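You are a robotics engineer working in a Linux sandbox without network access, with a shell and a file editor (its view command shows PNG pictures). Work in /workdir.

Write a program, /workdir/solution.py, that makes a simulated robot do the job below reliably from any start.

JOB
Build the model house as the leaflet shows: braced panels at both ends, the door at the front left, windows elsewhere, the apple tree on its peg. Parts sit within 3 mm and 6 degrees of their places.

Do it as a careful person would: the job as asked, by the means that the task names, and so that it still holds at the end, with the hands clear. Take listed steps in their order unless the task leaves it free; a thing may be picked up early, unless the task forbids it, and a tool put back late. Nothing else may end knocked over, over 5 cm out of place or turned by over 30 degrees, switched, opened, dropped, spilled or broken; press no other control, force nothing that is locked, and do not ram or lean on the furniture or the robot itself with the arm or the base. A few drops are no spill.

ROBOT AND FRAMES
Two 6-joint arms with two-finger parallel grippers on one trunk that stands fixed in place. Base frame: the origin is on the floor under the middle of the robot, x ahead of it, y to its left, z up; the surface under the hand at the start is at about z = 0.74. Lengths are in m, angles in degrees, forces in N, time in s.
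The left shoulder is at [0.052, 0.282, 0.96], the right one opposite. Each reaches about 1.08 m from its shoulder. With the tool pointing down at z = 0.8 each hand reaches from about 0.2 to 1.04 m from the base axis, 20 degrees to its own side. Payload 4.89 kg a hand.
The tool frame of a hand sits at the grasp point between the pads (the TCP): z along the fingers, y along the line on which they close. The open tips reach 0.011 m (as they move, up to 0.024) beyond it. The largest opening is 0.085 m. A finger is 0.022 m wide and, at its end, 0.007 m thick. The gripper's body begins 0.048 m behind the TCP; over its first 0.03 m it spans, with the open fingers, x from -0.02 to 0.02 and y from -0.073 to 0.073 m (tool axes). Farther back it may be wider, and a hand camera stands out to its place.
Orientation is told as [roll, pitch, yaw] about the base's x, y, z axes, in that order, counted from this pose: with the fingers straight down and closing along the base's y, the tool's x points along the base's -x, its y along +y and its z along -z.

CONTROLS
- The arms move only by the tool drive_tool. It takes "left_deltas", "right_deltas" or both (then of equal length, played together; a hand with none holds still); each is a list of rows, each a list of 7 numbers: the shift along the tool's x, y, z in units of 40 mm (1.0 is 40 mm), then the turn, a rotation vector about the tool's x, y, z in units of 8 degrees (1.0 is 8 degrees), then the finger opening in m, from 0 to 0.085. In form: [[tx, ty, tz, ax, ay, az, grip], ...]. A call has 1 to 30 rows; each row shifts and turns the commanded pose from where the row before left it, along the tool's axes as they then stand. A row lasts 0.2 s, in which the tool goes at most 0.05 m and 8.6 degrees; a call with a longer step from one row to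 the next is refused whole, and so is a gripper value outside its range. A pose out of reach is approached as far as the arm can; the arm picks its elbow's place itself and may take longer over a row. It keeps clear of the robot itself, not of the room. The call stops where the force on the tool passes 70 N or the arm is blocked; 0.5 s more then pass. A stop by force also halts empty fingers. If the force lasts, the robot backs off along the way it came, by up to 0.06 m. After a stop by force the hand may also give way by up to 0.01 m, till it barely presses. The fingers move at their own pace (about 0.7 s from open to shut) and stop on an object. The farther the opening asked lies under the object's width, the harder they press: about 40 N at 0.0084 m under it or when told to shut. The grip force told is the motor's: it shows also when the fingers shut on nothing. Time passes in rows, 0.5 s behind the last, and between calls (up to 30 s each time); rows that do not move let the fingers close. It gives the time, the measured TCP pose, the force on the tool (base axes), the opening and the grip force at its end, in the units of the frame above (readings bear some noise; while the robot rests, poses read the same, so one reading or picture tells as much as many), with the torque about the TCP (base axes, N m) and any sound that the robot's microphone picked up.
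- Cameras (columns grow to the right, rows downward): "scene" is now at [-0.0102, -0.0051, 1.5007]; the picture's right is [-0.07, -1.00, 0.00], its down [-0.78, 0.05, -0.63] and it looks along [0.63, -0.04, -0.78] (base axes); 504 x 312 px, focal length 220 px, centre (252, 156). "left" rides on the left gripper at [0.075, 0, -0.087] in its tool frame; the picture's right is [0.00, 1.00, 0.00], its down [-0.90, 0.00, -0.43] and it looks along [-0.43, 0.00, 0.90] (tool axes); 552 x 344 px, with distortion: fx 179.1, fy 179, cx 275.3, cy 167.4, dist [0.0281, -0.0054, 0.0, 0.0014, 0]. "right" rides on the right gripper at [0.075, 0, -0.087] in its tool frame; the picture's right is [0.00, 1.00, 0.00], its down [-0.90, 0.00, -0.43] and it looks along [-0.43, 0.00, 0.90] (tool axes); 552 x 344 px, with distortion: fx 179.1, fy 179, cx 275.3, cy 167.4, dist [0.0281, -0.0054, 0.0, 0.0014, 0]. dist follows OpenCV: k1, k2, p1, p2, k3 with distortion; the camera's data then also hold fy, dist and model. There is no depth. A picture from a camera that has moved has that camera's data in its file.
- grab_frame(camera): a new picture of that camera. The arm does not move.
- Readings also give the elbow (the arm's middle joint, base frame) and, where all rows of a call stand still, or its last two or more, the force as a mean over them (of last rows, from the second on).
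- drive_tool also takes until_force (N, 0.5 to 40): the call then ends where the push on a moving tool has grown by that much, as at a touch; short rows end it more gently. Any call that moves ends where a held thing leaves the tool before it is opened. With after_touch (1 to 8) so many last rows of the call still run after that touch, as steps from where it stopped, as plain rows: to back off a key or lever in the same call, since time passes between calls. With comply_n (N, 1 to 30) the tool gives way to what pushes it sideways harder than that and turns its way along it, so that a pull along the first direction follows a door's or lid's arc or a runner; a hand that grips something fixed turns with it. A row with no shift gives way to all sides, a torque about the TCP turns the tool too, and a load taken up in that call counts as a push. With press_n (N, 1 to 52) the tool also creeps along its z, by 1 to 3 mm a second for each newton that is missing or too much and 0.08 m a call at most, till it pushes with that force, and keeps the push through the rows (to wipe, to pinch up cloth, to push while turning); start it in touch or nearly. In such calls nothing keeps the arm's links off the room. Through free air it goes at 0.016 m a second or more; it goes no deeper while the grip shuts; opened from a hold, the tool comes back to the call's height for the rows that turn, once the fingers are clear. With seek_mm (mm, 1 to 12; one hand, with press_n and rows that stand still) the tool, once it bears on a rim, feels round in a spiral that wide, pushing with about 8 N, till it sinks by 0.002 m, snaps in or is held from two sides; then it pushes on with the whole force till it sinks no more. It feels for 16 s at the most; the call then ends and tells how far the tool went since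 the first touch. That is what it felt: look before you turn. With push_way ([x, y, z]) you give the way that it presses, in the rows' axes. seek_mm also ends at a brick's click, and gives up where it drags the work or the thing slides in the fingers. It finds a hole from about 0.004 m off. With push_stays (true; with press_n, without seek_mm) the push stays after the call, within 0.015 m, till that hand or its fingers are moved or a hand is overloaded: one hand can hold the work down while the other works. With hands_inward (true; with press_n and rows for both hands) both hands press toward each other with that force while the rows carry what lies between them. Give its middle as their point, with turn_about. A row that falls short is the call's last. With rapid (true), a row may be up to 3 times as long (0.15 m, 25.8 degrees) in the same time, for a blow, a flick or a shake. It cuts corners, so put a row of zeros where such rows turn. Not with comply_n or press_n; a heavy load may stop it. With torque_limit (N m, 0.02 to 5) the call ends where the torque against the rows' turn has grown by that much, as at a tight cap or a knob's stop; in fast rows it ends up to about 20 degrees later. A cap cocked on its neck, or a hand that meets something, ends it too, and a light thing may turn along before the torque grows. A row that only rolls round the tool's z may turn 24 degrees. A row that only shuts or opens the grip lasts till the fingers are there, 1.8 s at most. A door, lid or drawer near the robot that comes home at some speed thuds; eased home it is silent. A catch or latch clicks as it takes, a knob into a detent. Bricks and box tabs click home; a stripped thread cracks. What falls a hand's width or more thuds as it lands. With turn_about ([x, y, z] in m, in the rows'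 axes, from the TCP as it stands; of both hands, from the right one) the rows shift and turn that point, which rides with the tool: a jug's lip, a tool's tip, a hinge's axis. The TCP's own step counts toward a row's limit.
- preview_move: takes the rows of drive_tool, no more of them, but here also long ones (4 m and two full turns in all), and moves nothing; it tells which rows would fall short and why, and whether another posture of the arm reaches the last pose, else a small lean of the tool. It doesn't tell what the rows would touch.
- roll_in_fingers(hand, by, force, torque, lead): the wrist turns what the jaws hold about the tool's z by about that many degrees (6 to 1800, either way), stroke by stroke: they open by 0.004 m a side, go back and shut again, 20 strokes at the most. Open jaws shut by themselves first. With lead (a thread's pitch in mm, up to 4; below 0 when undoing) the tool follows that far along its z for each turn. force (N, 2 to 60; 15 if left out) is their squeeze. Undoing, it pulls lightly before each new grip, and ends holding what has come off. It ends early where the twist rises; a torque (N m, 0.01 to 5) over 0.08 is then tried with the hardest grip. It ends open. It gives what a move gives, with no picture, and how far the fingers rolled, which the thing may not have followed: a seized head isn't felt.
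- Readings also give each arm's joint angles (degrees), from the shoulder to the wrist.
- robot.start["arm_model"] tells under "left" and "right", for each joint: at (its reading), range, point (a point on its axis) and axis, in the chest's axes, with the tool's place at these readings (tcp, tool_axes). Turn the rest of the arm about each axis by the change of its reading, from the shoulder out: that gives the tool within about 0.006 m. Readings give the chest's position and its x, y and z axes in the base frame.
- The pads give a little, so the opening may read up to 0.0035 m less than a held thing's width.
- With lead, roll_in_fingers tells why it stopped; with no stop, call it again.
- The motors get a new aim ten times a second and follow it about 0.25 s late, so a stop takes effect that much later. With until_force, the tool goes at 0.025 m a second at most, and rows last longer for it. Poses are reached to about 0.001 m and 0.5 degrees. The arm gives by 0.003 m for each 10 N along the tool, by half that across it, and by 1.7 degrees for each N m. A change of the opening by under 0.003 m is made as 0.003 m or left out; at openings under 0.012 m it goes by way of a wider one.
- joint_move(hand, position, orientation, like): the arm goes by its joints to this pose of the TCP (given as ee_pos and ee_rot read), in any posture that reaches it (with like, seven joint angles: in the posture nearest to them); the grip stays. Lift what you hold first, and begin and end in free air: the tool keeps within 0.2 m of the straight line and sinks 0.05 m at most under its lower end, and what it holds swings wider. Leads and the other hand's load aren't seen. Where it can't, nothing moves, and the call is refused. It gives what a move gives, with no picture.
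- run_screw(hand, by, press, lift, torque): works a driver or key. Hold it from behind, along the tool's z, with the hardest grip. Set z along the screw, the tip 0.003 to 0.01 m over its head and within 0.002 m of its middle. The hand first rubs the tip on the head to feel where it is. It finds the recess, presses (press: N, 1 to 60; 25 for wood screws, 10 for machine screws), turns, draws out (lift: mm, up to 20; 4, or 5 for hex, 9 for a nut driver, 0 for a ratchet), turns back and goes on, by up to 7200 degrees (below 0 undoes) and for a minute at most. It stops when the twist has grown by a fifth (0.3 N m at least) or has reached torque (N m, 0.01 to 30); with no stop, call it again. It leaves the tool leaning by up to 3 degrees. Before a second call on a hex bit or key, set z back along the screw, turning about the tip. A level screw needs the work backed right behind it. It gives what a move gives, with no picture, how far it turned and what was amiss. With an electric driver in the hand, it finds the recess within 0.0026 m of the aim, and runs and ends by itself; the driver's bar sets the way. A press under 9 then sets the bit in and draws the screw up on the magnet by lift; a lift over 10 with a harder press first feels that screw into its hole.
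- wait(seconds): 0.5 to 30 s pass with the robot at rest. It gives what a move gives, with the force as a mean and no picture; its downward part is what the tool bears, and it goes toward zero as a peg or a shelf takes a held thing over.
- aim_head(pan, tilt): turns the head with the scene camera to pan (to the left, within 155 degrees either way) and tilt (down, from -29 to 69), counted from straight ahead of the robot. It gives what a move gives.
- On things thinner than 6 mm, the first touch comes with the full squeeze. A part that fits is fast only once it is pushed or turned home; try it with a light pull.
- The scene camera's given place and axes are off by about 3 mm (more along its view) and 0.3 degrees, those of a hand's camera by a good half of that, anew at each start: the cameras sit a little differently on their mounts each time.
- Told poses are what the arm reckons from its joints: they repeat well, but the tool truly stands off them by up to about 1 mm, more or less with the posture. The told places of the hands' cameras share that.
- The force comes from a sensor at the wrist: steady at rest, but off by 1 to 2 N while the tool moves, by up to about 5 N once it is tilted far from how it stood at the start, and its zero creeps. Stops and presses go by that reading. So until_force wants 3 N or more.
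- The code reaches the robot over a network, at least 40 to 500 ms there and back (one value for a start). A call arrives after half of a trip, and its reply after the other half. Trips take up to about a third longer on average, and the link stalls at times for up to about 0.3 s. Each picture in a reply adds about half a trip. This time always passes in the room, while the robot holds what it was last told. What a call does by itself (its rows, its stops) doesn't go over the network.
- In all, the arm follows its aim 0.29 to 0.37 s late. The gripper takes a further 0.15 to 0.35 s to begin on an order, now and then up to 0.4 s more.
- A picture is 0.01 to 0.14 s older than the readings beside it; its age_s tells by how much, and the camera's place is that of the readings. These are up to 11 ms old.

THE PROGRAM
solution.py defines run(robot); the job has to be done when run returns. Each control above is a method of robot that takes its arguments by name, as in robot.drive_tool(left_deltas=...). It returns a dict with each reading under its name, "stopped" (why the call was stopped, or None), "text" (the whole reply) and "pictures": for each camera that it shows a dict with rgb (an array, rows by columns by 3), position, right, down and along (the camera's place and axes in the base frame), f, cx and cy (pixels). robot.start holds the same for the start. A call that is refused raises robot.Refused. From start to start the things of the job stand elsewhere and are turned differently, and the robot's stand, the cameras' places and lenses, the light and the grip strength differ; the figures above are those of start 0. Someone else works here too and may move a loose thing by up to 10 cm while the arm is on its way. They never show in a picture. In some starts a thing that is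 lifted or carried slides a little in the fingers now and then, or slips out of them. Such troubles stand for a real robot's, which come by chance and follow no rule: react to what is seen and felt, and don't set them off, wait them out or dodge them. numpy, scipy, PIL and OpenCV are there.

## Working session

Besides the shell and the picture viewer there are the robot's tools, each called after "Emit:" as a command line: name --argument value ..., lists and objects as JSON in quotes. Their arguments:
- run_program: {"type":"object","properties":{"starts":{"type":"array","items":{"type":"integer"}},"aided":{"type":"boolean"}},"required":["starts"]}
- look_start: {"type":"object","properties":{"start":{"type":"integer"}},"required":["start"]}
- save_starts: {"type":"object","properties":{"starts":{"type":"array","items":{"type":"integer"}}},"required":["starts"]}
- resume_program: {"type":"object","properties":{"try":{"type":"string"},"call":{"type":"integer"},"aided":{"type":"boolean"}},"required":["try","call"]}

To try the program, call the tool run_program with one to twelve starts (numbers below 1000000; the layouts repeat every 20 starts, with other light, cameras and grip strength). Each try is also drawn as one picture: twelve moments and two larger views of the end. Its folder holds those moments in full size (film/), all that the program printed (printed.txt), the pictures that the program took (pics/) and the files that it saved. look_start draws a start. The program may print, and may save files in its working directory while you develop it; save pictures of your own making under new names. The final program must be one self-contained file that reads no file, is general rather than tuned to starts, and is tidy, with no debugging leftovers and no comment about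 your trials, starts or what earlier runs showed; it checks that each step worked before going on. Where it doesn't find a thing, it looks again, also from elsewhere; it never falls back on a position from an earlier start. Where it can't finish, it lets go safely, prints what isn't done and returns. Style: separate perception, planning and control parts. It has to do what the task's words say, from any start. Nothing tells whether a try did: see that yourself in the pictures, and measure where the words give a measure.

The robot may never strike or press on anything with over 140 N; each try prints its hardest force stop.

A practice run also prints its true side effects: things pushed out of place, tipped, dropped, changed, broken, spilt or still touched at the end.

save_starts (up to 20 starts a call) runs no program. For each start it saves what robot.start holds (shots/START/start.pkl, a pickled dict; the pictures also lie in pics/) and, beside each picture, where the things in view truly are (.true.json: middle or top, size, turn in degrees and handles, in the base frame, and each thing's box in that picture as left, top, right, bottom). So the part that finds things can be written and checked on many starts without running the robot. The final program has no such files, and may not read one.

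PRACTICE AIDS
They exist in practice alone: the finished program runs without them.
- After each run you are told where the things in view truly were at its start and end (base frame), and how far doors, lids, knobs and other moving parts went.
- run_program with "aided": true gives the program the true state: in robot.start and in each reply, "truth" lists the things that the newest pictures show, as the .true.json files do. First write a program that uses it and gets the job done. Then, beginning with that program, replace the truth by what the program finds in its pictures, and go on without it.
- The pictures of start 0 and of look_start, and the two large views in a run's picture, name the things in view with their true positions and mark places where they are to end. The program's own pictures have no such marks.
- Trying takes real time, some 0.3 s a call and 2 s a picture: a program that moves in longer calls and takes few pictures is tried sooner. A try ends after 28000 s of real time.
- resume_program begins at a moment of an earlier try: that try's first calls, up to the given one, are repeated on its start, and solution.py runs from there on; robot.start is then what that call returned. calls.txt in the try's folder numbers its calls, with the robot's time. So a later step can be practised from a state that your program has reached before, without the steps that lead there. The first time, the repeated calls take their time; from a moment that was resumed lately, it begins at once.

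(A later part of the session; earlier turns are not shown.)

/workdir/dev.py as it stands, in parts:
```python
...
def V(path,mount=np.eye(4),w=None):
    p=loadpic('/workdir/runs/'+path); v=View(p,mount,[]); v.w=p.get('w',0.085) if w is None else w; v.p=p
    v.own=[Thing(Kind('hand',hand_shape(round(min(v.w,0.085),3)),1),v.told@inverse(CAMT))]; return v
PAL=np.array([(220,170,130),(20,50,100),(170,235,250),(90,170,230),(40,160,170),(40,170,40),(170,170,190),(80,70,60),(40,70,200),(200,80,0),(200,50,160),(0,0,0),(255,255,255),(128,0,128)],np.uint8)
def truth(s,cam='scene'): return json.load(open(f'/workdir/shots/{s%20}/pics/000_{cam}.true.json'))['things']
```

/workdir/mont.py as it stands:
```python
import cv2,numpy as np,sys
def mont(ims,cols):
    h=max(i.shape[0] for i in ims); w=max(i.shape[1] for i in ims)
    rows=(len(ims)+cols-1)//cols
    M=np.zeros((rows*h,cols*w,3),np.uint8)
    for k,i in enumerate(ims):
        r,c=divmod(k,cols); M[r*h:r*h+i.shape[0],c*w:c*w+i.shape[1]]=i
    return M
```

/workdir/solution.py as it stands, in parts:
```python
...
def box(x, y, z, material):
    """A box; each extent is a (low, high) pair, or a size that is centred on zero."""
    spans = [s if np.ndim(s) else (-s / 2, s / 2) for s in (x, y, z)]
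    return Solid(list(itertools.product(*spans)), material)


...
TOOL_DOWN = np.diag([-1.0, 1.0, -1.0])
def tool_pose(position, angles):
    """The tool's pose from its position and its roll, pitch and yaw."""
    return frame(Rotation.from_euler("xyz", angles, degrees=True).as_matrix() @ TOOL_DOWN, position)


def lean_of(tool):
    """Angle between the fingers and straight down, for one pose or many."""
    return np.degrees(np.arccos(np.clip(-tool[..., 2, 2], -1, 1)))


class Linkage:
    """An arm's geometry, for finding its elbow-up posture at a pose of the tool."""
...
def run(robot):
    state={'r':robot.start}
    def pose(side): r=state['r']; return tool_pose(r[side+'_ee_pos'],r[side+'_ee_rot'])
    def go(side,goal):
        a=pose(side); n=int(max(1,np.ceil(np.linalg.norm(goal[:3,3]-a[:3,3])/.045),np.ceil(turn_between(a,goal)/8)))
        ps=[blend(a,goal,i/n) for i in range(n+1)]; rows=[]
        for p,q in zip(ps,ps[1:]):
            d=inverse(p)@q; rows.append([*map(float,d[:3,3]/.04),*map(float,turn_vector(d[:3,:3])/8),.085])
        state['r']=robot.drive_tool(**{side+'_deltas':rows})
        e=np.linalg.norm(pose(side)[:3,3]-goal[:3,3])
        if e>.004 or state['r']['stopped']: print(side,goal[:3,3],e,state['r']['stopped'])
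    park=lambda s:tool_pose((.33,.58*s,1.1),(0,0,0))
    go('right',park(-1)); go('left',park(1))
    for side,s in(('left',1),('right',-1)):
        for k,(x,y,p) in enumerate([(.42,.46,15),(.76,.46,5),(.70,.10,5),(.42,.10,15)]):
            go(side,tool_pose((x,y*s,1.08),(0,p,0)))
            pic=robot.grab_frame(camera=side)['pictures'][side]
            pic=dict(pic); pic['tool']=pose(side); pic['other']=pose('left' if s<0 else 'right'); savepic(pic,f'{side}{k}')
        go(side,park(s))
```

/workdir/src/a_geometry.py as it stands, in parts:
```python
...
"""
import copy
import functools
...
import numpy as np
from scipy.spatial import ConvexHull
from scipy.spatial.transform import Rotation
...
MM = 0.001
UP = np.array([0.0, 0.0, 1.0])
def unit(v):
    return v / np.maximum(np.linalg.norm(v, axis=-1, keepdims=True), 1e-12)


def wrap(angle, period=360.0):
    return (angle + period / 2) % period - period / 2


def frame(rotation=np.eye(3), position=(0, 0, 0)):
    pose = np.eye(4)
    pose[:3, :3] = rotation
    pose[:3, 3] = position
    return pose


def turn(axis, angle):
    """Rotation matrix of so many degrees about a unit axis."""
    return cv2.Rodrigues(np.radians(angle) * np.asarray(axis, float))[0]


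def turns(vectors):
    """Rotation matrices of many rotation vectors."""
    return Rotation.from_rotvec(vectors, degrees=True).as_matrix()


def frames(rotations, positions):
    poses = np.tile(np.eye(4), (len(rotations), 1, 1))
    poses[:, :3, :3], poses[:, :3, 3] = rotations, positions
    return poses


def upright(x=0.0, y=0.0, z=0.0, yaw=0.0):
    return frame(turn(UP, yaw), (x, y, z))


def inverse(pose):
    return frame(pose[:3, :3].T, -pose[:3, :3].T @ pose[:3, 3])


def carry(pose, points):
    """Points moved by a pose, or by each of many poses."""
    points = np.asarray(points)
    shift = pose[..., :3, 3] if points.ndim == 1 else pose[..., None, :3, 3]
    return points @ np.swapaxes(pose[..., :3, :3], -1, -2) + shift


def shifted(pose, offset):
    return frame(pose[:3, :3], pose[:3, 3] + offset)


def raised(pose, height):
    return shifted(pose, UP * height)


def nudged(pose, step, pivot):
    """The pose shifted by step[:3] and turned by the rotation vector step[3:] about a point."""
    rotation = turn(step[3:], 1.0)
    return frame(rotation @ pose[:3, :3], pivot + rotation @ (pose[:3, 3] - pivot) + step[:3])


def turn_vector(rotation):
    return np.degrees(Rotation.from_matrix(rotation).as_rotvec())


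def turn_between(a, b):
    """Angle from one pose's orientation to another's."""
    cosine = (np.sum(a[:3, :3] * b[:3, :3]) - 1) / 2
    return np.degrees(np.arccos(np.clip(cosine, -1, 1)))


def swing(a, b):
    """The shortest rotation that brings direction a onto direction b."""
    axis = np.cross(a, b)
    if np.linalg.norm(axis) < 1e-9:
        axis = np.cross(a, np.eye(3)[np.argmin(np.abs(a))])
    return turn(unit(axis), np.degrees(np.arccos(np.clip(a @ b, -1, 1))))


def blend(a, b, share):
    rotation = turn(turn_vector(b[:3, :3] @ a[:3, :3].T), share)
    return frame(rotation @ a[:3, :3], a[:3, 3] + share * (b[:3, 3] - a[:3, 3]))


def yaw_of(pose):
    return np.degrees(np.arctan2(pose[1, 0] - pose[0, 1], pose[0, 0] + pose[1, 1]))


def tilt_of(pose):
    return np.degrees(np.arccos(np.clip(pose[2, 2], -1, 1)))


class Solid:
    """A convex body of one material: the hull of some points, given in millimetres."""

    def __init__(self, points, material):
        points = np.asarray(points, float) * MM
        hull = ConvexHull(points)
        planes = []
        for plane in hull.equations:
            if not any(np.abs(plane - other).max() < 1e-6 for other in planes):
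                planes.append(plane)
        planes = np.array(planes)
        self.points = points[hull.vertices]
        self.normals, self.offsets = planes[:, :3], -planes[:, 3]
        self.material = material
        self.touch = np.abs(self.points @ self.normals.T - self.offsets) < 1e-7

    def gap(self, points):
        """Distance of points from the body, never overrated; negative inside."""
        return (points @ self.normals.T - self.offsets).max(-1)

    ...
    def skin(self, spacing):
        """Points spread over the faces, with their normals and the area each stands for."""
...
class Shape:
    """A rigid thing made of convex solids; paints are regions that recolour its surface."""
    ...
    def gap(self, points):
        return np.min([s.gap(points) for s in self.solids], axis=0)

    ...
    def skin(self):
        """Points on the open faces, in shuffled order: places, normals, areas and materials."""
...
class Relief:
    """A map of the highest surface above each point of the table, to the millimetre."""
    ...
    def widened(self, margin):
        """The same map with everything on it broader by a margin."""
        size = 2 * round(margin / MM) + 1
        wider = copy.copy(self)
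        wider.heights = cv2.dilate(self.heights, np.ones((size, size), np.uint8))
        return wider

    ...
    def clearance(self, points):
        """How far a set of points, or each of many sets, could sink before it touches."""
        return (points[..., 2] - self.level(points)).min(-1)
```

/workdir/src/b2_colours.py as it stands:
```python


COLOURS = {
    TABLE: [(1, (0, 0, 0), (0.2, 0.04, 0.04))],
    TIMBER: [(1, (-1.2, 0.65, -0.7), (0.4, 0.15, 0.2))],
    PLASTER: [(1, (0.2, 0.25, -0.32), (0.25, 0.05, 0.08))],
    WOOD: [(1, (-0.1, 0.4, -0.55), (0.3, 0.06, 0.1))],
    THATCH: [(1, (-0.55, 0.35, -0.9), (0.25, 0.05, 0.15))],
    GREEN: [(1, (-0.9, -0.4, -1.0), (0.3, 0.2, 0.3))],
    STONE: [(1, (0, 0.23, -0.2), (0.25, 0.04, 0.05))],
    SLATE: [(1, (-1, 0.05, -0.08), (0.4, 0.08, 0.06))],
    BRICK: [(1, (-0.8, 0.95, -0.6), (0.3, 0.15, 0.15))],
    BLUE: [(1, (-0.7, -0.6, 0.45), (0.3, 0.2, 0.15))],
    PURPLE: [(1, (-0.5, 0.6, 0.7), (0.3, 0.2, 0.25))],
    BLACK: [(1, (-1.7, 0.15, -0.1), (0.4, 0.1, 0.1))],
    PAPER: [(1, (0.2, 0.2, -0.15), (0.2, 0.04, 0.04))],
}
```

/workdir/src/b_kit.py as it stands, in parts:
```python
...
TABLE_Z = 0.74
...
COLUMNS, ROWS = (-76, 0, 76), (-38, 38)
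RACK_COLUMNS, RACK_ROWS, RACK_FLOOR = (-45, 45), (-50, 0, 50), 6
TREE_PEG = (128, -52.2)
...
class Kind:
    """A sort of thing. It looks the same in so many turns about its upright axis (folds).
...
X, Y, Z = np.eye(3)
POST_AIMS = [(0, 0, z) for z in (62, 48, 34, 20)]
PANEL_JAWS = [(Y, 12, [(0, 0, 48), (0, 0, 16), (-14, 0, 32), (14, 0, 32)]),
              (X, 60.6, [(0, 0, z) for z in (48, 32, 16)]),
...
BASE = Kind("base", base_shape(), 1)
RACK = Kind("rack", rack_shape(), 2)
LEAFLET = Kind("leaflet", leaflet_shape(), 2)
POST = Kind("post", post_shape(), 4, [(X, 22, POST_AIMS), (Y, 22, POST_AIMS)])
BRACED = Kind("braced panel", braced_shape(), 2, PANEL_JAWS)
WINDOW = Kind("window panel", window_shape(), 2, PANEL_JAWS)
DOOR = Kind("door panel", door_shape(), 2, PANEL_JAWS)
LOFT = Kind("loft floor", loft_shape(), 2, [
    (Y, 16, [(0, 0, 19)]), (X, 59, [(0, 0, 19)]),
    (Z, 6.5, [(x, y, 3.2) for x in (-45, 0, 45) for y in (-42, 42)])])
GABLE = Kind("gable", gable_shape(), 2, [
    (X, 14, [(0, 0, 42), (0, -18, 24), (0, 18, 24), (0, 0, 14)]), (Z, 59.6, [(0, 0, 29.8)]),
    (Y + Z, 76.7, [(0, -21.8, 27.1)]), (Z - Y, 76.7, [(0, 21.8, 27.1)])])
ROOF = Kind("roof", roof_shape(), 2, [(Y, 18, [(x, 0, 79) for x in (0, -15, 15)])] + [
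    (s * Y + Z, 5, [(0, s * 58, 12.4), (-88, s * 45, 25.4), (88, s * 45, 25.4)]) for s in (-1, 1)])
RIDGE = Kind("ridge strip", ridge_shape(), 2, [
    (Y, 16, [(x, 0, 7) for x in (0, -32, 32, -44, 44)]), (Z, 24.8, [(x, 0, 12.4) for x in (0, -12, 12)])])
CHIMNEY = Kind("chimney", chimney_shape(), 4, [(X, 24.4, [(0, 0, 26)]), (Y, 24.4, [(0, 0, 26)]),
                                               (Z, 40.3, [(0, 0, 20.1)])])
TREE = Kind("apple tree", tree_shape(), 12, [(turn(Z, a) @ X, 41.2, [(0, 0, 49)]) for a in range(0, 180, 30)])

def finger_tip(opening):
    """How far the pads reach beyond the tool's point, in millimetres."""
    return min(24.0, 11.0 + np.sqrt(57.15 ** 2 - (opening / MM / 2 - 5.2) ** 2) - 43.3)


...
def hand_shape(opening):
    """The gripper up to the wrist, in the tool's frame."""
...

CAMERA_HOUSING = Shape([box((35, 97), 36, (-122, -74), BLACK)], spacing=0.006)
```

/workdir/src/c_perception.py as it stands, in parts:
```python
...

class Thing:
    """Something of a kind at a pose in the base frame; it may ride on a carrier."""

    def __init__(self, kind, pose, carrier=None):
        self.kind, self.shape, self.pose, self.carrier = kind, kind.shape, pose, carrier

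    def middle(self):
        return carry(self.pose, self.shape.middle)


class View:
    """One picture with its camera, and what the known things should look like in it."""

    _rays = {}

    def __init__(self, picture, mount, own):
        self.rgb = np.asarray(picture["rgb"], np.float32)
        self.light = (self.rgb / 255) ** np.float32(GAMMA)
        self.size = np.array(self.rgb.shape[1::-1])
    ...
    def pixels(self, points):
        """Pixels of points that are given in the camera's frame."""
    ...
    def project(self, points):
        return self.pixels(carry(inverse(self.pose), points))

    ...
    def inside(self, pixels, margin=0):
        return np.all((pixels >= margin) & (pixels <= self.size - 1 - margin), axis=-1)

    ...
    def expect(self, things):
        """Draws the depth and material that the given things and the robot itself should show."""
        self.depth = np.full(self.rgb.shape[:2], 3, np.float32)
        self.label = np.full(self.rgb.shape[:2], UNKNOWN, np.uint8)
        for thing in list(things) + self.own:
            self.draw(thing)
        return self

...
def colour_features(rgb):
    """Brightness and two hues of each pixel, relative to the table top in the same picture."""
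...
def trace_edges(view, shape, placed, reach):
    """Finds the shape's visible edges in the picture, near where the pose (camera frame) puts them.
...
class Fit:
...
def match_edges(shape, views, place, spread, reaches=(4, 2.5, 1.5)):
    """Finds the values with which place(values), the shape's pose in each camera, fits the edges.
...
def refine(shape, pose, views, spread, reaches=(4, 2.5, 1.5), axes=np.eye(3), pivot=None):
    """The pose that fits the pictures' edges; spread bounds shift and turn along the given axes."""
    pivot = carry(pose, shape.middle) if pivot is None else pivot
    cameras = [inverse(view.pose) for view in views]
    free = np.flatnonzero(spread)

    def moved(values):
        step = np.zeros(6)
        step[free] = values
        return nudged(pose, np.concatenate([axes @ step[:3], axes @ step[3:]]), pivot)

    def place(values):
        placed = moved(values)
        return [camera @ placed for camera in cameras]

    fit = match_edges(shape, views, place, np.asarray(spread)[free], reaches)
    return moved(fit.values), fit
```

```bash
cd /workdir; cat > colfit.py <<'E'
from dev import *
import os
KINDS={k.name:k for k in (BASE,RACK,LEAFLET,POST,BRACED,WINDOW,DOOR,LOFT,GABLE,ROOF,RIDGE,CHIMNEY,TREE)}
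rng=np.random.default_rng(0)
def samples(v,n=400):
    F=colour_features(v.rgb); out=[]
    for m in range(UNKNOWN):
        k=3 if m not in(TABLE,BLACK,PAPER) else 9
        mask=cv2.erode(np.uint8(v.label==m),np.ones((k,k),np.uint8))>0
        if m==BLACK: mask&=F[...,0]<-0.5
        if m==PAPER: mask&=F[...,0]>-0.1
        f=F[mask]
        if len(f): out.append(np.column_stack([f[rng.choice(len(f),min(n,len(f)),replace=False)],np.full(min(n,len(f)),m)]))
    return np.vstack(out)
def fromtruth(s):
    out=[]
    for t in truth(s):
        k={'grooved post':POST,'braced panel':BRACED,'window panel':WINDOW,'door panel':DOOR}.get(t['name'])
        if k: out.append(Thing(k,upright(t['centre'][0],t['centre'][1],t['foot_top_z'][0],t['yaw'])))
    return out
def aligned(v,things,table):
    v.expect([table]); out=[table]
    for t in things:
        p=t.pose
        if t.kind is not LEAFLET and v.inside(v.project(t.middle()),5): p,f=refine(t.shape,t.pose,[v],[.002,.002,0,0,0,0],(2.5,1.5))
        out.append(Thing(t.kind,p))
    return v.expect(out)
if __name__=='__main__':
    S=[]
    for s in range(1,9):
        W=[Thing(KINDS['rack' if n=='fullrack' else n],p) for n,p in pickle.load(open(f'v/world{s}.pkl','rb')) if n!='post']+fromtruth(s)
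        vs=[V(f'008_start{s}/{side}{k}') for side in('left','right') for k in range(4)]; table=find_table(vs)
        for v in vs: S.append(samples(aligned(v,W,table)))
    W=fromtruth(0)+[Thing(k,upright(x,y,.74,a)) for k,x,y,a in[(BASE,.6155,.0155,-90),(RACK,.7084,-.2518,-98.4),(LOFT,.5572,.2723,-86.2),(GABLE,.5727,-.3888,-104.4),(GABLE,.723,-.423,-106),(ROOF,.7748,.341,-113.1),(RIDGE,.4079,-.0654,-15),(CHIMNEY,.4525,.2784,-11),(CHIMNEY,.595,.478,0),(TREE,.7703,-.0892,0),(LEAFLET,.93,-.04,93.8)]]
    table=Thing(Kind('t',Shape([box(800,1400,(-30,0),TABLE)]),2),upright(.67,0,.74)); M=pickle.load(open('mount0.pkl','rb'))
    for side,names in (('right',[f'004_start0/{n}{k}' for n in('post','gable','rack','base') for k in range(4)]+[f'007_start0/{n}' for n in 'ridge0 ridge1 ridge2 ridge3 tree0 tree1 tree2 panelopen treeopen'.split()]),('left',[f'004_start0/{n}{k}' for n in('loft','chim','roof') for k in range(4)]+['007_start0/roofopen','007_start0/chimopen'])):
        for n in names: S.append(samples(aligned(V(n,M[side]),W,table)))
    np.save('v/col_a.npy',np.vstack(S))
E
cat > colem.py <<'E'
import numpy as np,glob
S=np.vstack([np.load(f) for f in glob.glob('v/col_*.npy')])
names='TABLE TIMBER PLASTER WOOD THATCH GREEN STONE SLATE BRICK BLUE PURPLE BLACK PAPER'.split()
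K=dict(TABLE=3,TIMBER=3,PLASTER=3,WOOD=2,THATCH=2,GREEN=3,STONE=2,SLATE=2,BRICK=2,BLUE=2,PURPLE=1,BLACK=2,PAPER=1)
out='\n\n# Tones of each material: share, mean and spread of brightness and two hues (see colour_features).\nCOLOURS = {\n'
rng=np.random.default_rng(0)
for m,n in enumerate(names):
    X=S[S[:,3]==m,:3]; X=X[rng.permutation(len(X))[:30000]]; k=K[n]; q=np.argsort(X[:,0]); mu=np.array([np.median(X[c],0) for c in np.array_split(q,k)]); sd=np.tile(X.std(0)/1.5,(k,1)); w=np.ones(k)/k
    for it in range(60):
        far=(((X[:,None]-mu)/sd)**2).sum(2); d=0.07*w/sd.prod(1)*(1+far/6)**-4.5; r=d/(d.sum(1,keepdims=True)+0.02); u=r*9/(6+far)
        w=r.sum(0)/r.sum(); mu=(u.T@X)/u.sum(0)[:,None]; sd=np.sqrt(np.einsum('nk,nkd->kd',u,(X[:,None]-mu)**2)/r.sum(0)[:,None]); sd=np.maximum(sd,[.12,.03,.03] if m else [.08,.02,.02])
    f=lambda v:'('+', '.join('%.2f'%x for x in v).replace('-0.00','0.00')+')'
    rows=['(%.2f, %s, %s)'%(max(w[i],.03),f(mu[i]),f(sd[i]*1.15)) for i in range(k)]
    out+=f'    {n}: ['+(',\n'+' '*(len(n)+7)).join(rows)+'],\n'; print(n,len(X),end='; ')
open('src/b2_colours.py','w').write(out+'}\n')
E
python colfit.py && python colem.py; cat src/b2_colours.py
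```

```text
TABLE 30000; TIMBER 30000; PLASTER 26217; WOOD 30000; THATCH 26356; GREEN 25256; STONE 30000; SLATE 30000; BRICK 10810; BLUE 4600; PURPLE 2818; BLACK 30000; PAPER 22811; 

# Tones of each material: share, mean and spread of brightness and two hues (see colour_features).
COLOURS = {
    TABLE: [(0.09, (-0.22, -0.02, 0.01), (0.13, 0.02, 0.02)),
            (0.50, (0.00, 0.00, 0.00), (0.09, 0.02, 0.02)),
            (0.41, (0.05, 0.00, 0.00), (0.09, 0.02, 0.02))],
    TIMBER: [(0.36, (-1.71, 0.67, -1.03), (0.26, 0.05, 0.21)),
             (0.33, (-1.16, 0.59, -0.75), (0.22, 0.03, 0.12)),
             (0.32, (-0.92, 0.52, -0.52), (0.21, 0.04, 0.09))],
    PLASTER: [(0.08, (-0.46, 0.30, -0.40), (0.30, 0.03, 0.06)),
              (0.32, (-0.18, 0.23, -0.30), (0.20, 0.03, 0.03)),
              (0.59, (0.26, 0.23, -0.27), (0.14, 0.03, 0.03))],
    WOOD: [(0.43, (-0.51, 0.39, -0.59), (0.17, 0.03, 0.08)),
           (0.57, (-0.14, 0.36, -0.47), (0.20, 0.03, 0.04))],
    THATCH: [(0.34, (-0.62, 0.35, -0.86), (0.14, 0.03, 0.11)),
             (0.66, (-0.30, 0.33, -0.66), (0.14, 0.03, 0.06))],
    GREEN: [(0.22, (-1.30, -0.58, -0.97), (0.23, 0.19, 0.21)),
            (0.54, (-0.84, -0.30, -0.90), (0.18, 0.11, 0.32)),
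            (0.24, (-0.50, -0.26, -0.97), (0.14, 0.03, 0.08))],
    STONE: [(0.14, (-0.70, 0.22, -0.19), (0.36, 0.03, 0.04)),
            (0.86, (0.06, 0.21, -0.16), (0.14, 0.03, 0.03))],
    SLATE: [(0.20, (-1.68, -0.22, 0.03), (0.28, 0.12, 0.05)),
            (0.80, (-0.87, 0.04, -0.05), (0.21, 0.04, 0.03))],
    BRICK: [(0.59, (-1.12, 0.84, -0.72), (0.19, 0.04, 0.14)),
            (0.41, (-0.84, 0.69, -0.44), (0.27, 0.09, 0.11))],
    BLUE: [(0.32, (-0.89, -0.13, 0.25), (0.31, 0.16, 0.09)),
           (0.68, (-1.00, -0.83, 0.41), (0.16, 0.20, 0.03))],
    PURPLE: [(1.00, (-0.58, 0.51, 0.71), (0.23, 0.13, 0.16))],
    BLACK: [(0.46, (-2.30, 0.02, -0.07), (0.37, 0.17, 0.14)),
            (0.54, (-1.71, 0.12, -0.08), (0.29, 0.06, 0.06))],
    PAPER: [(1.00, (0.26, 0.18, -0.15), (0.14, 0.03, 0.03))],
}
```

```bash
cd /workdir; python - <<'E'
s=open('src/b_kit.py').read()
s=s.replace('''POST_AIMS = [(0, 0, z) for z in (62, 48, 34, 20)]''','''POST_AIMS = [(0, 0, z) for z in (52, 64, 38, 22)]''')
s=s.replace('''[(0, 0, 48), (0, 0, 16), (-14, 0, 32), (14, 0, 32)]''','''[(0, 0, 46), (0, 0, 18), (-14, 0, 32), (14, 0, 32)]''')
s=s.replace("[(0, 0, 42), (0, -18, 24)","[(0, 0, 36), (0, -18, 24)").replace("(x, 0, 79) for","(x, 0, 77.2) for").replace("(x, 0, 7) for","(x, 0, 8.6) for")
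s=s.replace('''

def finger_tip(''','''

class Seat:
    """A part's place in the base's frame, the seats that hold it, and how deep it slides into them."""

    def __init__(self, kind, x, y, z, entry, on=(), yaw=0):
        self.kind, self.entry, self.on = kind, entry * MM, list(on)
        self.pose = upright(x * MM, y * MM, z * MM, yaw)


def leaflet_steps():
    """All seats in the leaflet's order. The front is the side of the tree's peg, toward -y."""
    left, middle, right = COLUMNS
    front, back = ROWS
    posts = {(x, y): Seat(POST, x, y, 15, 13) for y in (back, front) for x in COLUMNS}
    walls = [Seat(BRACED, x, 0, 28.2, 65, [posts[x, front], posts[x, back]], yaw=90) for x in (left, right)]
    for kind, x, y in ((WINDOW, left, back), (WINDOW, right, back), (WINDOW, right, front), (DOOR, left, front)):
        walls.append(Seat(kind, x / 2, y, 28.2, 65, [posts[x, y], posts[middle, y]]))
    loft = Seat(LOFT, 0, 0, 93, 7, posts.values())
    gables = [Seat(GABLE, x, 0, 99.5, 5, [loft]) for x in (-75.7, 75.7)]
    roof = Seat(ROOF, 0, 0, 92, 22, gables)
    top = [Seat(RIDGE, 0, 0, 175.3, 7, [roof])] + [Seat(CHIMNEY, x, 0, 175.3, 9.5, [roof]) for x in (-77.8, 77.8)]
    return [*posts.values(), *walls, loft, *gables, roof, *top, Seat(TREE, *TREE_PEG, 15, 15)]


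SEATS = leaflet_steps()
SLOTS = [upright(x * MM, y * MM, RACK_FLOOR * MM) for x in RACK_COLUMNS for y in RACK_ROWS]


def finger_tip(''')
s=s.replace('''CAMERA_HOUSING =''','''CAMERA_AT = np.array([0.075, 0.0, -0.087])
CAMERA_HOUSING =''')
open('src/b_kit.py','w').write(s)

s=open('src/c_perception.py').read()
old=s[s.index('class Thing:'):s.index('class View:')]
s=s.replace(old,'''class Thing:
    """A shape at a pose in the base frame."""

    def __init__(self, shape, pose, kind=None):
        self.shape, self.pose, self.kind = shape, pose, kind

    def middle(self):
        return carry(self.pose, self.shape.middle)


''')
open('src/c_perception.py','w').write(s)

s=open('src/c2_search.py').read()
s=s[:s.index('def find_standing')]
s=s.replace('''    shape = Shape([box(length + 10, width + 10, (-30, 0), TABLE)])
    return Thing(Kind("table", shape, 2), upright(x * MM, y * MM, TABLE_Z, yaw))''','''    return Thing(Shape([box(length + 10, width + 10, (-30, 0), TABLE)]), upright(x * MM, y * MM, TABLE_Z, yaw))''')
s+='''def within(table, points):
    """How far points lie inside the table's edge."""
    return np.min(table.shape.high[:2] - np.abs(carry(inverse(table.pose), points)[..., :2]), axis=-1)


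def find_standing(kind, shape, views, table, rng):
    """The likeliest pose for a thing that stands upright on the table."""
    def merit(poses):
        return np.where(within(table, poses[:, :3, 3]) > 0, judge(shape, poses, views)[0], -np.inf)

    poses = guesses(shape, np.eye(4)[None], views, 1500, rng)
    if not len(poses):
        return None
    poses[:, 2, 3] = TABLE_Z
    step = 0.004 + 0.1 * shape.radius
    poses, merits = climb(shape, distinct(shape, poses, merit(poses), 14), merit, [step, step, 0, 0, 0, 18], rng)
    pose = poses[merits.argmax()]
    if kind.folds == 1:
        ends = np.array([pose, pose @ upright(yaw=180)])
        poses, merits = climb(shape, ends, merit, [step, step, 0, 0, 0, 5], rng)
        pose = poses[merits.argmax()]
    if kind is LEAFLET:
        return pose
    return refine(shape, pose, views, [0.004, 0.004, 0, 0, 0, 10 * (kind is not TREE)], (3, 2, 1.5))[0]


def quality(shape, pose, views):
    """One figure for how well colours and edges together bear out a pose."""
    evidence, sight = judge(shape, pose, views, patches=1500)
    return evidence + 0.7 * sight * (edge_share(shape, pose, views) - 0.5)


def find_fallen(kind, views, table, relief, rng):
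    """The likeliest pose for a part that may lie or lean anywhere, any way up."""
    shape = kind.shape
    hull = np.vstack([shape.corners[::1 + len(shape.corners) // 60], shape.skin[0][:60]])

    def merit(poses):
        evidence, sight = judge(shape, poses, views)
        unrest = np.clip(np.abs(relief.clearance(carry(poses, hull))) / MM - 2, 0, 15)
        return np.where(within(table, poses[:, :3, 3]) > -0.03, evidence - 0.02 * unrest * sight, -np.inf)

    flat = guesses(shape, shape.rests, views, 2500, rng)
    if not len(flat):
        return None
    slanted = flat.copy()
    slanted[:, :3, :3] = turns(rng.normal(0, 25, (len(flat), 3))) @ flat[:, :3, :3]
    slanted[:, :3, 3] += carry(flat, shape.middle) - carry(slanted, shape.middle)
    slanted[:, 2, 3] -= relief.clearance(carry(slanted, hull))
    step = 0.003 + 0.08 * shape.radius
    flat = climb(shape, distinct(shape, flat, merit(flat), 16), merit, [step, step, 0, 0, 0, 18], rng)[0]
    poses = np.concatenate([flat, distinct(shape, slanted, merit(slanted), 16)])
    poses, merits = climb(shape, poses, merit, [step, step, step, 12, 12, 12], rng, rounds=14)

    best = distinct(shape, poses, merits, 2)
    variants = [frame(pose[:3, :3] @ way, carry(pose, shape.middle) - pose[:3, :3] @ way @ shape.middle)
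                for pose in best for way in Rotation.create_group("O").as_matrix()]
    poses, merits = climb(shape, np.array(variants), merit, [step, step, step, 10, 10, 10], rng, rounds=12)
    poses = [refine(shape, pose, views, [0.003] * 3 + [6] * 3, (3, 2, 1.5))[0]
             for pose in distinct(shape, poses, merits, 8)]
    return max(poses, key=lambda pose: quality(shape, pose, views))


def resting(shape, pose):
    """The pose set exactly on the table, if it is close to one of the shape's rests; else None."""
    rest = max(shape.rests, key=lambda r: r[2, :3] @ pose[2, :3])
    rotation = swing(pose[:3, :3] @ rest[2, :3], UP) @ pose[:3, :3]
    middle = carry(pose, shape.middle)
    level = frame(rotation, [*(middle - rotation @ shape.middle)[:2], TABLE_Z + rest[2, 3]])
    rise = carry(pose, shape.corners)[:, 2] - carry(level, shape.corners)[:, 2]
    return level if np.abs(rise).max() < 0.003 else None


def find_held(shape, pose, view, tool):
    """The pose of a part in the fingers, which may have slid down and swung between the pads."""
    axes, pads = tool[:3, :3], carry(tool, [0, 0, 0.008])
    steady = refine(shape, pose, [view], [0.4 * MM, 0.25 * MM, 0.4 * MM, 0.2, 0.4, 0.2], (2, 1.5), axes, pads)[0]
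    down = unit(-UP + axes[:, 1] * axes[2, 1])
    slid = np.array([nudged(pose, np.concatenate([way * MM * down, angle * axes[:, 1]]), pads)
                     for way in np.arange(-3, 24, 1.5) for angle in np.arange(-15, 16, 2.5)])
    merits = judge(shape, slid, [view], patches=400)[0]
    loose = [refine(shape, slid[i], [view], [MM, 0.25 * MM, 2 * MM, 0.2, 2, 0.2], (3, 2, 1.5), axes, pads)[0]
             for i in np.argsort(-merits)[[0, 4]]]
    poses = [steady] + loose
    return poses[np.argmax([quality(shape, p, [view]) + 0.06 * (p is steady) for p in poses])]


def find_mount(shape, pose, views):
    """How a hand's camera sits on its mount, from pictures of one standing thing; and that thing's pose."""
    def both(values):
        return (nudged(np.eye(4), values[:6], np.zeros(3)),
                nudged(pose, np.array([values[6], values[7], 0, 0, 0, values[8]]), pose[:3, 3]))

    def place(values):
        mount, placed = both(values)
        return [inverse(view.told @ mount) @ placed for view in views]

    fit = match_edges(shape, views, place, [0.002] * 3 + [0.2] * 3 + [0.004, 0.004, 2], (5, 4, 3, 2, 1.5))
    return *both(fit.values), fit
'''
open('src/c2_search.py','w').write(s)

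s=open('src/c_perception.py').read()
s+='''

def edge_share(shape, pose, views):
    """The share of the shape's visible edges that the pictures show right where the pose puts them."""
    hits = [np.zeros(0, bool)]
    for view in views:
        placed = inverse(view.pose) @ pose
        points, normal, found, weight = trace_edges(view, shape, placed, 1.5)
        hits.append((weight > 0) & (np.abs(np.sum(normal * (view.pixels(carry(placed, points)) - found), 1)) < 0.8))
    hits = np.concatenate(hits)
    return (hits.sum() + 2) / (len(hits) + 4)
'''
open('src/c_perception.py','w').write(s)
E
cat > src/c3_scene.py <<'E'


def mismatch(kind, pose, other):
    """Distance and angle between two poses of a part, allowing for the turns in which it looks the same."""
    if kind is TREE:
        angle = tilt_of(inverse(other) @ pose)
    else:
        angle = min(turn_between(pose, twin) for twin in twins(kind, other))
    return np.linalg.norm(carry(pose, kind.shape.middle) - carry(other, kind.shape.middle)), angle


def twins(kind, pose):
    return np.array([pose @ upright(yaw=360 * i / kind.folds) for i in range(kind.folds)])


class Scene:
    """What is known of the things on the table. A thing's pose is None while it is missing."""

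    def __init__(self):
        self.rng = np.random.default_rng(0)
        self.table = None
        self.leaflet, self.base, self.rack = (Thing(k.shape, None, k) for k in (LEAFLET, BASE, RACK))
        self.parts = [Thing(seat.kind.shape, None, seat.kind) for seat in SEATS]
        self.seated = {}
        self.racked = dict(enumerate(p for p in self.parts if p.kind in (BRACED, WINDOW, DOOR)))

    def things(self, without=()):
        everything = [self.leaflet, self.base, self.rack] + self.parts
        return [t for t in everything if t.pose is not None and t not in without]

    def backdrop(self, without=()):
        return [self.table] + self.things(without)

    def relief(self, without=(), more=()):
        return Relief(self.things(without) + list(more), TABLE_Z)

    def riders(self, thing):
        """The parts that go along when the base or the rack is moved."""
        return list({self.base: self.seated, self.rack: self.racked}.get(thing, {}).values())

    def move(self, thing, pose):
        for rider in self.riders(thing):
            if rider.pose is not None:
                rider.pose = pose @ inverse(thing.pose) @ rider.pose
        thing.pose = pose

    def free(self, part):
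        """Forgets the seat or slot of a part."""
        self.seated = {seat: p for seat, p in self.seated.items() if p is not part}
        self.racked = {slot: p for slot, p in self.racked.items() if p is not part}

    def loose(self):
        return [p for p in self.parts if p.pose is not None and p not in self.seated.values()]

    def stands(self, part):
        """Whether a part stands upright on the table or in the rack."""
        return part in self.racked.values() or (tilt_of(part.pose) < 1 and abs(part.pose[2, 3] - TABLE_Z) < MM)

    def target(self, seat):
        """Where a seat's part belongs, going by the parts that are to hold it."""
        pose = self.base.pose @ seat.pose
        holders = [(self.base.pose @ s.pose, self.seated[s]) for s in seat.on if s in self.seated]
        if not holders:
            return pose
        meant = np.array([carry(place, UP * part.shape.high[2]) for place, part in holders])
        found = np.array([carry(part.pose, UP * part.shape.high[2]) for _, part in holders])
        if len(holders) == 1:
            yaw = wrap(yaw_of(holders[0][1].pose) - yaw_of(holders[0][0]), 180)
        else:
            a, b = ((p - p.mean(0)) @ (1, 1j, 0) for p in (meant, found))
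            yaw = np.angle(np.sum(b * a.conj()), deg=True)
        return nudged(pose, np.array([*(found - meant).mean(0)[:2], 0, 0, 0, yaw]), meant.mean(0))

    def follow(self, thing, views):
        """Measures a thing anew near its known pose; false if the pictures don't show it there."""
        for view in views:
            view.expect(self.backdrop([thing]))
        shape, pose = thing.shape, thing.pose
        yaw = float(thing.kind is not TREE)
        if thing in self.seated.values():
            spread = [MM, MM, 0.3 * MM, 0.3, 0.3, 2 * yaw]
        elif thing in self.racked.values() or thing in (self.base, self.rack):
            spread = [2 * MM, 2 * MM, 0, 0, 0, 2]
        elif resting(shape, pose) is not None:
            spread = [3 * MM, 3 * MM, 0, 0, 0, 5 if tilt_of(pose) > 5 else 5 * yaw]
            starts = np.array([nudged(pose, np.array([0, 0, 0, 0, 0, angle * (thing.kind.folds == 4)]),
                                      thing.middle()) for angle in (0, -30, 30)])
            poses = climb(shape, starts, lambda p: judge(shape, p, views, patches=300)[0], spread, self.rng)[0]
            poses = [refine(shape, p, views, spread, (3, 2, 1.5))[0] for p in [pose, *poses]]
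            pose = max(poses, key=lambda p: quality(shape, p, views))
        else:
            spread = [1.5 * MM] * 3 + [2] * 3
        pose = refine(shape, pose, views, spread, (3, 2, 1.5))[0]
        if not self.shown(shape, pose, views):
            return False
        self.move(thing, pose)
        return True

    @staticmethod
    def shown(shape, pose, views):
        """Whether colours and edges agree with a pose, or too little of it is in sight to tell."""
        evidence, sight = judge(shape, pose, views, new=False, patches=1500)
        return sight < 0.12 or (evidence > 0.1 * sight and edge_share(shape, pose, views) > 0.45)

    def doubted(self, views):
        """The things whose colours the pictures don't show at their places."""
        for view in views:
            view.expect(self.backdrop())
        verdicts = [(t, *judge(t.shape, t.pose, views, new=False, patches=600))
                    for t in self.things([self.leaflet])]
        return [thing for thing, evidence, sight in verdicts if sight > 0.3 and evidence < 0.2 * sight]

    def with_riders(self, thing):
        """One shape for the base or the rack with all that it carries."""
        if thing is self.rack:
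            load = [(BRACED.shape, SLOTS[slot]) for slot in self.racked]
        else:
            load = [(seat.kind.shape, seat.pose) for seat in self.seated if thing is self.base]
        solids = [Solid(carry(pose, s.points) / MM, s.material) for shape, pose in load for s in shape.solids]
        return Shape(thing.shape.solids + solids) if solids else thing.shape

    def locate(self, thing, views, missing, fallen):
        """Searches the pictures for a thing, leaving the other missing things out of the backdrop."""
        for view in views:
            view.expect(self.backdrop([thing, *self.riders(thing), *missing]))
        shape = self.with_riders(thing)
        pose = find_standing(thing.kind, shape, views, self.table, self.rng)
        if fallen and thing in self.parts:
            lying = find_fallen(thing.kind, views, self.table, self.relief([thing, *missing]), self.rng)
            poses = [p for p in (pose, lying) if p is not None]
            pose = max(poses, key=lambda p: quality(shape, p, views) * (1.05 if p is pose else 1), default=None)
        if pose is None:
            return False
        evidence, sight = judge(shape, pose, views, patches=1500)
        if evidence < 0.2 + 0.1 * sight:
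            return False
        if thing.pose is None and thing is self.rack:
            for slot, panel in self.racked.items():
                panel.pose = pose @ SLOTS[slot]
            thing.pose = pose
        self.move(thing, pose)
        return True

    def settle(self, part):
        """Works out from a part's pose whether it rests on the table, in a slot or in its seat."""
        self.free(part)
        level = resting(part.shape, part.pose)
        part.pose = part.pose if level is None else level
        for seat in SEATS:
            if seat.kind is part.kind and seat not in self.seated and all(s in self.seated for s in seat.on):
                distance, angle = mismatch(part.kind, part.pose, self.target(seat))
                if distance < 2.2 * MM and angle < 4:
                    self.seated[seat] = part
                    return

    def sort_panels(self, views):
        """Tells by their printed faces which panel stands in which slot of the rack."""
        panels, poses = list(self.racked.values()), [self.rack.pose @ SLOTS[slot] for slot in self.racked]
        for view in views:
            view.expect(self.backdrop())
        merits = np.array([judge(p.shape, np.array(poses), views, new=False, patches=1500)[0] for p in panels])
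        chosen = linear_sum_assignment(merits.T, maximize=True)[1]
        self.racked = {slot: panels[i] for slot, i in zip(self.racked, chosen)}
        for panel, pose in zip(self.racked.values(), poses):
            panel.pose = pose
E
sed -i 's/^from scipy.spatial import ConvexHull/from scipy.optimize import linear_sum_assignment\nfrom scipy.spatial import ConvexHull/' src/a_geometry.py
cat > src/d2_planning.py <<'E'


WIDEST = 0.085
FLYING_HEIGHT = TABLE_Z + 0.105
MOST_LEAN = 58.0
SPHERE = 0.063 * unit(np.array([p for p in itertools.product((-1, 0, 1), (-1, 0, 1), (-1, 0)) if any(p)]))


def hand_at(opening):
    return hand_shape(round(float(np.clip(opening, 0, WIDEST)), 3))


def hand_cloud(opening):
    return np.vstack([hand_at(opening).cloud, CAMERA_HOUSING.cloud])


def arm_cloud(joints):
    """Points on the underside of the forearm and the wrist."""
    middles = np.vstack([np.linspace(a, b, 4) for a, b in zip(joints[2:-1], joints[3:])])
    return (middles[:, None] + SPHERE).reshape(-1, 3)


def backed(tool, way):
    """The pose drawn back along the fingers."""
    return shifted(tool, -way * tool[:3, 2])


class Grip:
    """A way to hold a part: the tool's pose in the part's frame, and the width between the pads."""

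    PAD = np.array([(x, 0, z) for x in np.arange(-10, 11, 2.5) for z in -np.arange(1, 34, 2.5)]) * MM

    def __init__(self, shape, pose, width, cost):
        self.shape, self.pose, self.width, self.cost = shape, pose, width, cost
        self.opening = min(width + 0.012, WIDEST)

    @functools.cached_property
    def retreat(self):
        """How far the hand has to draw back for its fingers to be well clear of the part."""
        points = carry(inverse(self.pose), self.shape.cloud)
        near = points[np.abs(points[:, 0]) < 0.014, 2]
        return finger_tip(self.width) * MM - near.min() + 0.018

    @functools.cached_property
    def fits(self):
        """Whether nothing but the pads touches the part, also on the way in."""
        poses = [self.pose, backed(self.pose, 0.5 * self.retreat)]
        return (all(self.shape.gap(carry(p, hand_cloud(self.opening))).min() > MM for p in poses)
                and self.shape.gap(carry(self.pose, hand_cloud(self.width + 0.002))).min() > 0.3 * MM)


@functools.cache
def grips_of(kind):
    """All grips of a kind in which both pads bear on it; small contact and long leverage cost more."""
    shape, grips = kind.shape, []
    for rank, (way, width, aims) in enumerate(kind.jaws):
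        first = -Z if abs(way[2]) < 0.1 else X
        tip = finger_tip(width) * MM
        pad = Grip.PAD + tip * Z
        for angle, sign in itertools.product(range(0, 360, 15), (1, -1)):
            fingers = turn(way, angle) @ first
            rotation = np.column_stack([np.cross(sign * way, fingers), sign * way, fingers])
            places = [aim + (bite * MM - tip) * fingers for aim in aims for bite in (3, 6, 10, 16)]
            poses = frames([rotation] * len(places), places)
            bearing = np.all([shape.gap(carry(poses, pad + side * (width / 2 - 1.6 * MM) * Y)) < 0
                              for side in (-1, 1)], axis=0)
            for index, (pose, cells) in enumerate(zip(poses, bearing)):
                if cells.sum() >= 2:
                    lever = (carry(inverse(pose), shape.balance) - pad[cells].mean(0))[[0, 2]]
                    cost = 3 / np.sqrt(cells.sum()) + np.linalg.norm(lever * (25, 4)) + 0.1 * (index // 4)
                    grips.append(Grip(shape, pose, width, cost))
    return grips


class Move:
    """A planned move of a part: which arm holds it how, and where it is to go."""

    def __init__(self, arm, grip, goal):
        self.arm, self.grip, self.goal = arm, grip, goal


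class Planner:
    """Finds grips, places and paths that keep the hands clear of everything in the scene."""

    def __init__(self, scene, arms):
        self.scene, self.arms = scene, arms
        self.failures = collections.Counter()

    @staticmethod
    def hand_fits(relief, grip, tool):
        """Whether the hand has room to come in, close and open at a pose."""
        wide = hand_cloud(grip.opening)
        return (relief.clearance(carry(tool, hand_cloud(grip.width))) > 1.3 * MM
                and all(relief.clearance(carry(backed(tool, share * grip.retreat), wide)) > 1.3 * MM
                        for share in (0, 0.3, 0.6, 1)))

    @staticmethod
    def reaches(arm, relief, tools):
        """The last joint's angle if the arm can take all of these poses, else None."""
        postures = [arm.linkage.posture(tool) for tool in tools]
        if any(p is None or abs(p[0]) > 168 or relief.clearance(arm_cloud(p[1])) < 0.005 for p in postures):
            return None
        return postures[0][0]

    def works(self, arm, relief, grip, pose, hover=0.0):
        """The last joint's angle if an arm can take or leave a part at a pose, else None."""
        tool = pose @ grip.pose
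        lift = max(FLYING_HEIGHT - carry(pose, grip.shape.corners)[:, 2].min(), hover + 0.02)
        return self.reaches(arm, relief, [tool, backed(tool, grip.retreat), raised(tool, lift)])

    def takes(self, part, relief, most_lean=MOST_LEAN):
        """The grips with which a part can be taken where it lies, best first, with their costs."""
        grips = grips_of(part.kind)
        leans = lean_of(part.pose @ np.array([g.pose for g in grips]))
        costs = np.array([g.cost + 0.5 * self.failures[part, g] for g in grips]) + leans / 60
        for i in np.argsort(costs, kind="stable"):
            if leans[i] <= most_lean and self.hand_fits(relief, grips[i], part.pose @ grips[i].pose) and grips[i].fits:
                yield grips[i], costs[i]

    def leaves(self, arm, relief, grip, goals, hover, most_lean=MOST_LEAN):
        """The goals at which an arm can leave a part: each with its lean and the last joint's angle."""
        tools = goals @ grip.pose
        for goal, tool, lean in zip(goals, tools, lean_of(tools)):
            roll = self.works(arm, relief, grip, goal, hover) if lean <= most_lean else None
            if roll is not None and self.hand_fits(relief, grip, tool):
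                yield goal, lean, roll

    def direct(self, part, goals, hover=0.0, most_lean=MOST_LEAN):
        """The best move of a part to one of the goals with one hand, or None."""
        relief = self.scene.relief([part]).widened(0.002)
        best, least = None, np.inf
        for grip, cost in self.takes(part, relief):
            if cost > least - 0.4:
                break
            for arm in self.arms:
                first = self.works(arm, relief, grip, part.pose)
                if first is None:
                    continue
                stretch = np.linalg.norm(part.middle() - arm.linkage.foot) + 0.3 * self.failures[part, arm]
                for goal, lean, roll in self.leaves(arm, relief, grip, goals, hover, most_lean):
                    total = (cost + lean / 60 + abs(roll - first) / 250 + abs(roll) / 1000 + stretch
                             + np.linalg.norm(goal[:2, 3] - part.pose[:2, 3]))
                    if total < least:
                        best, least = Move(arm, grip, goal), total
        return best

    def spots(self, part, count=3):
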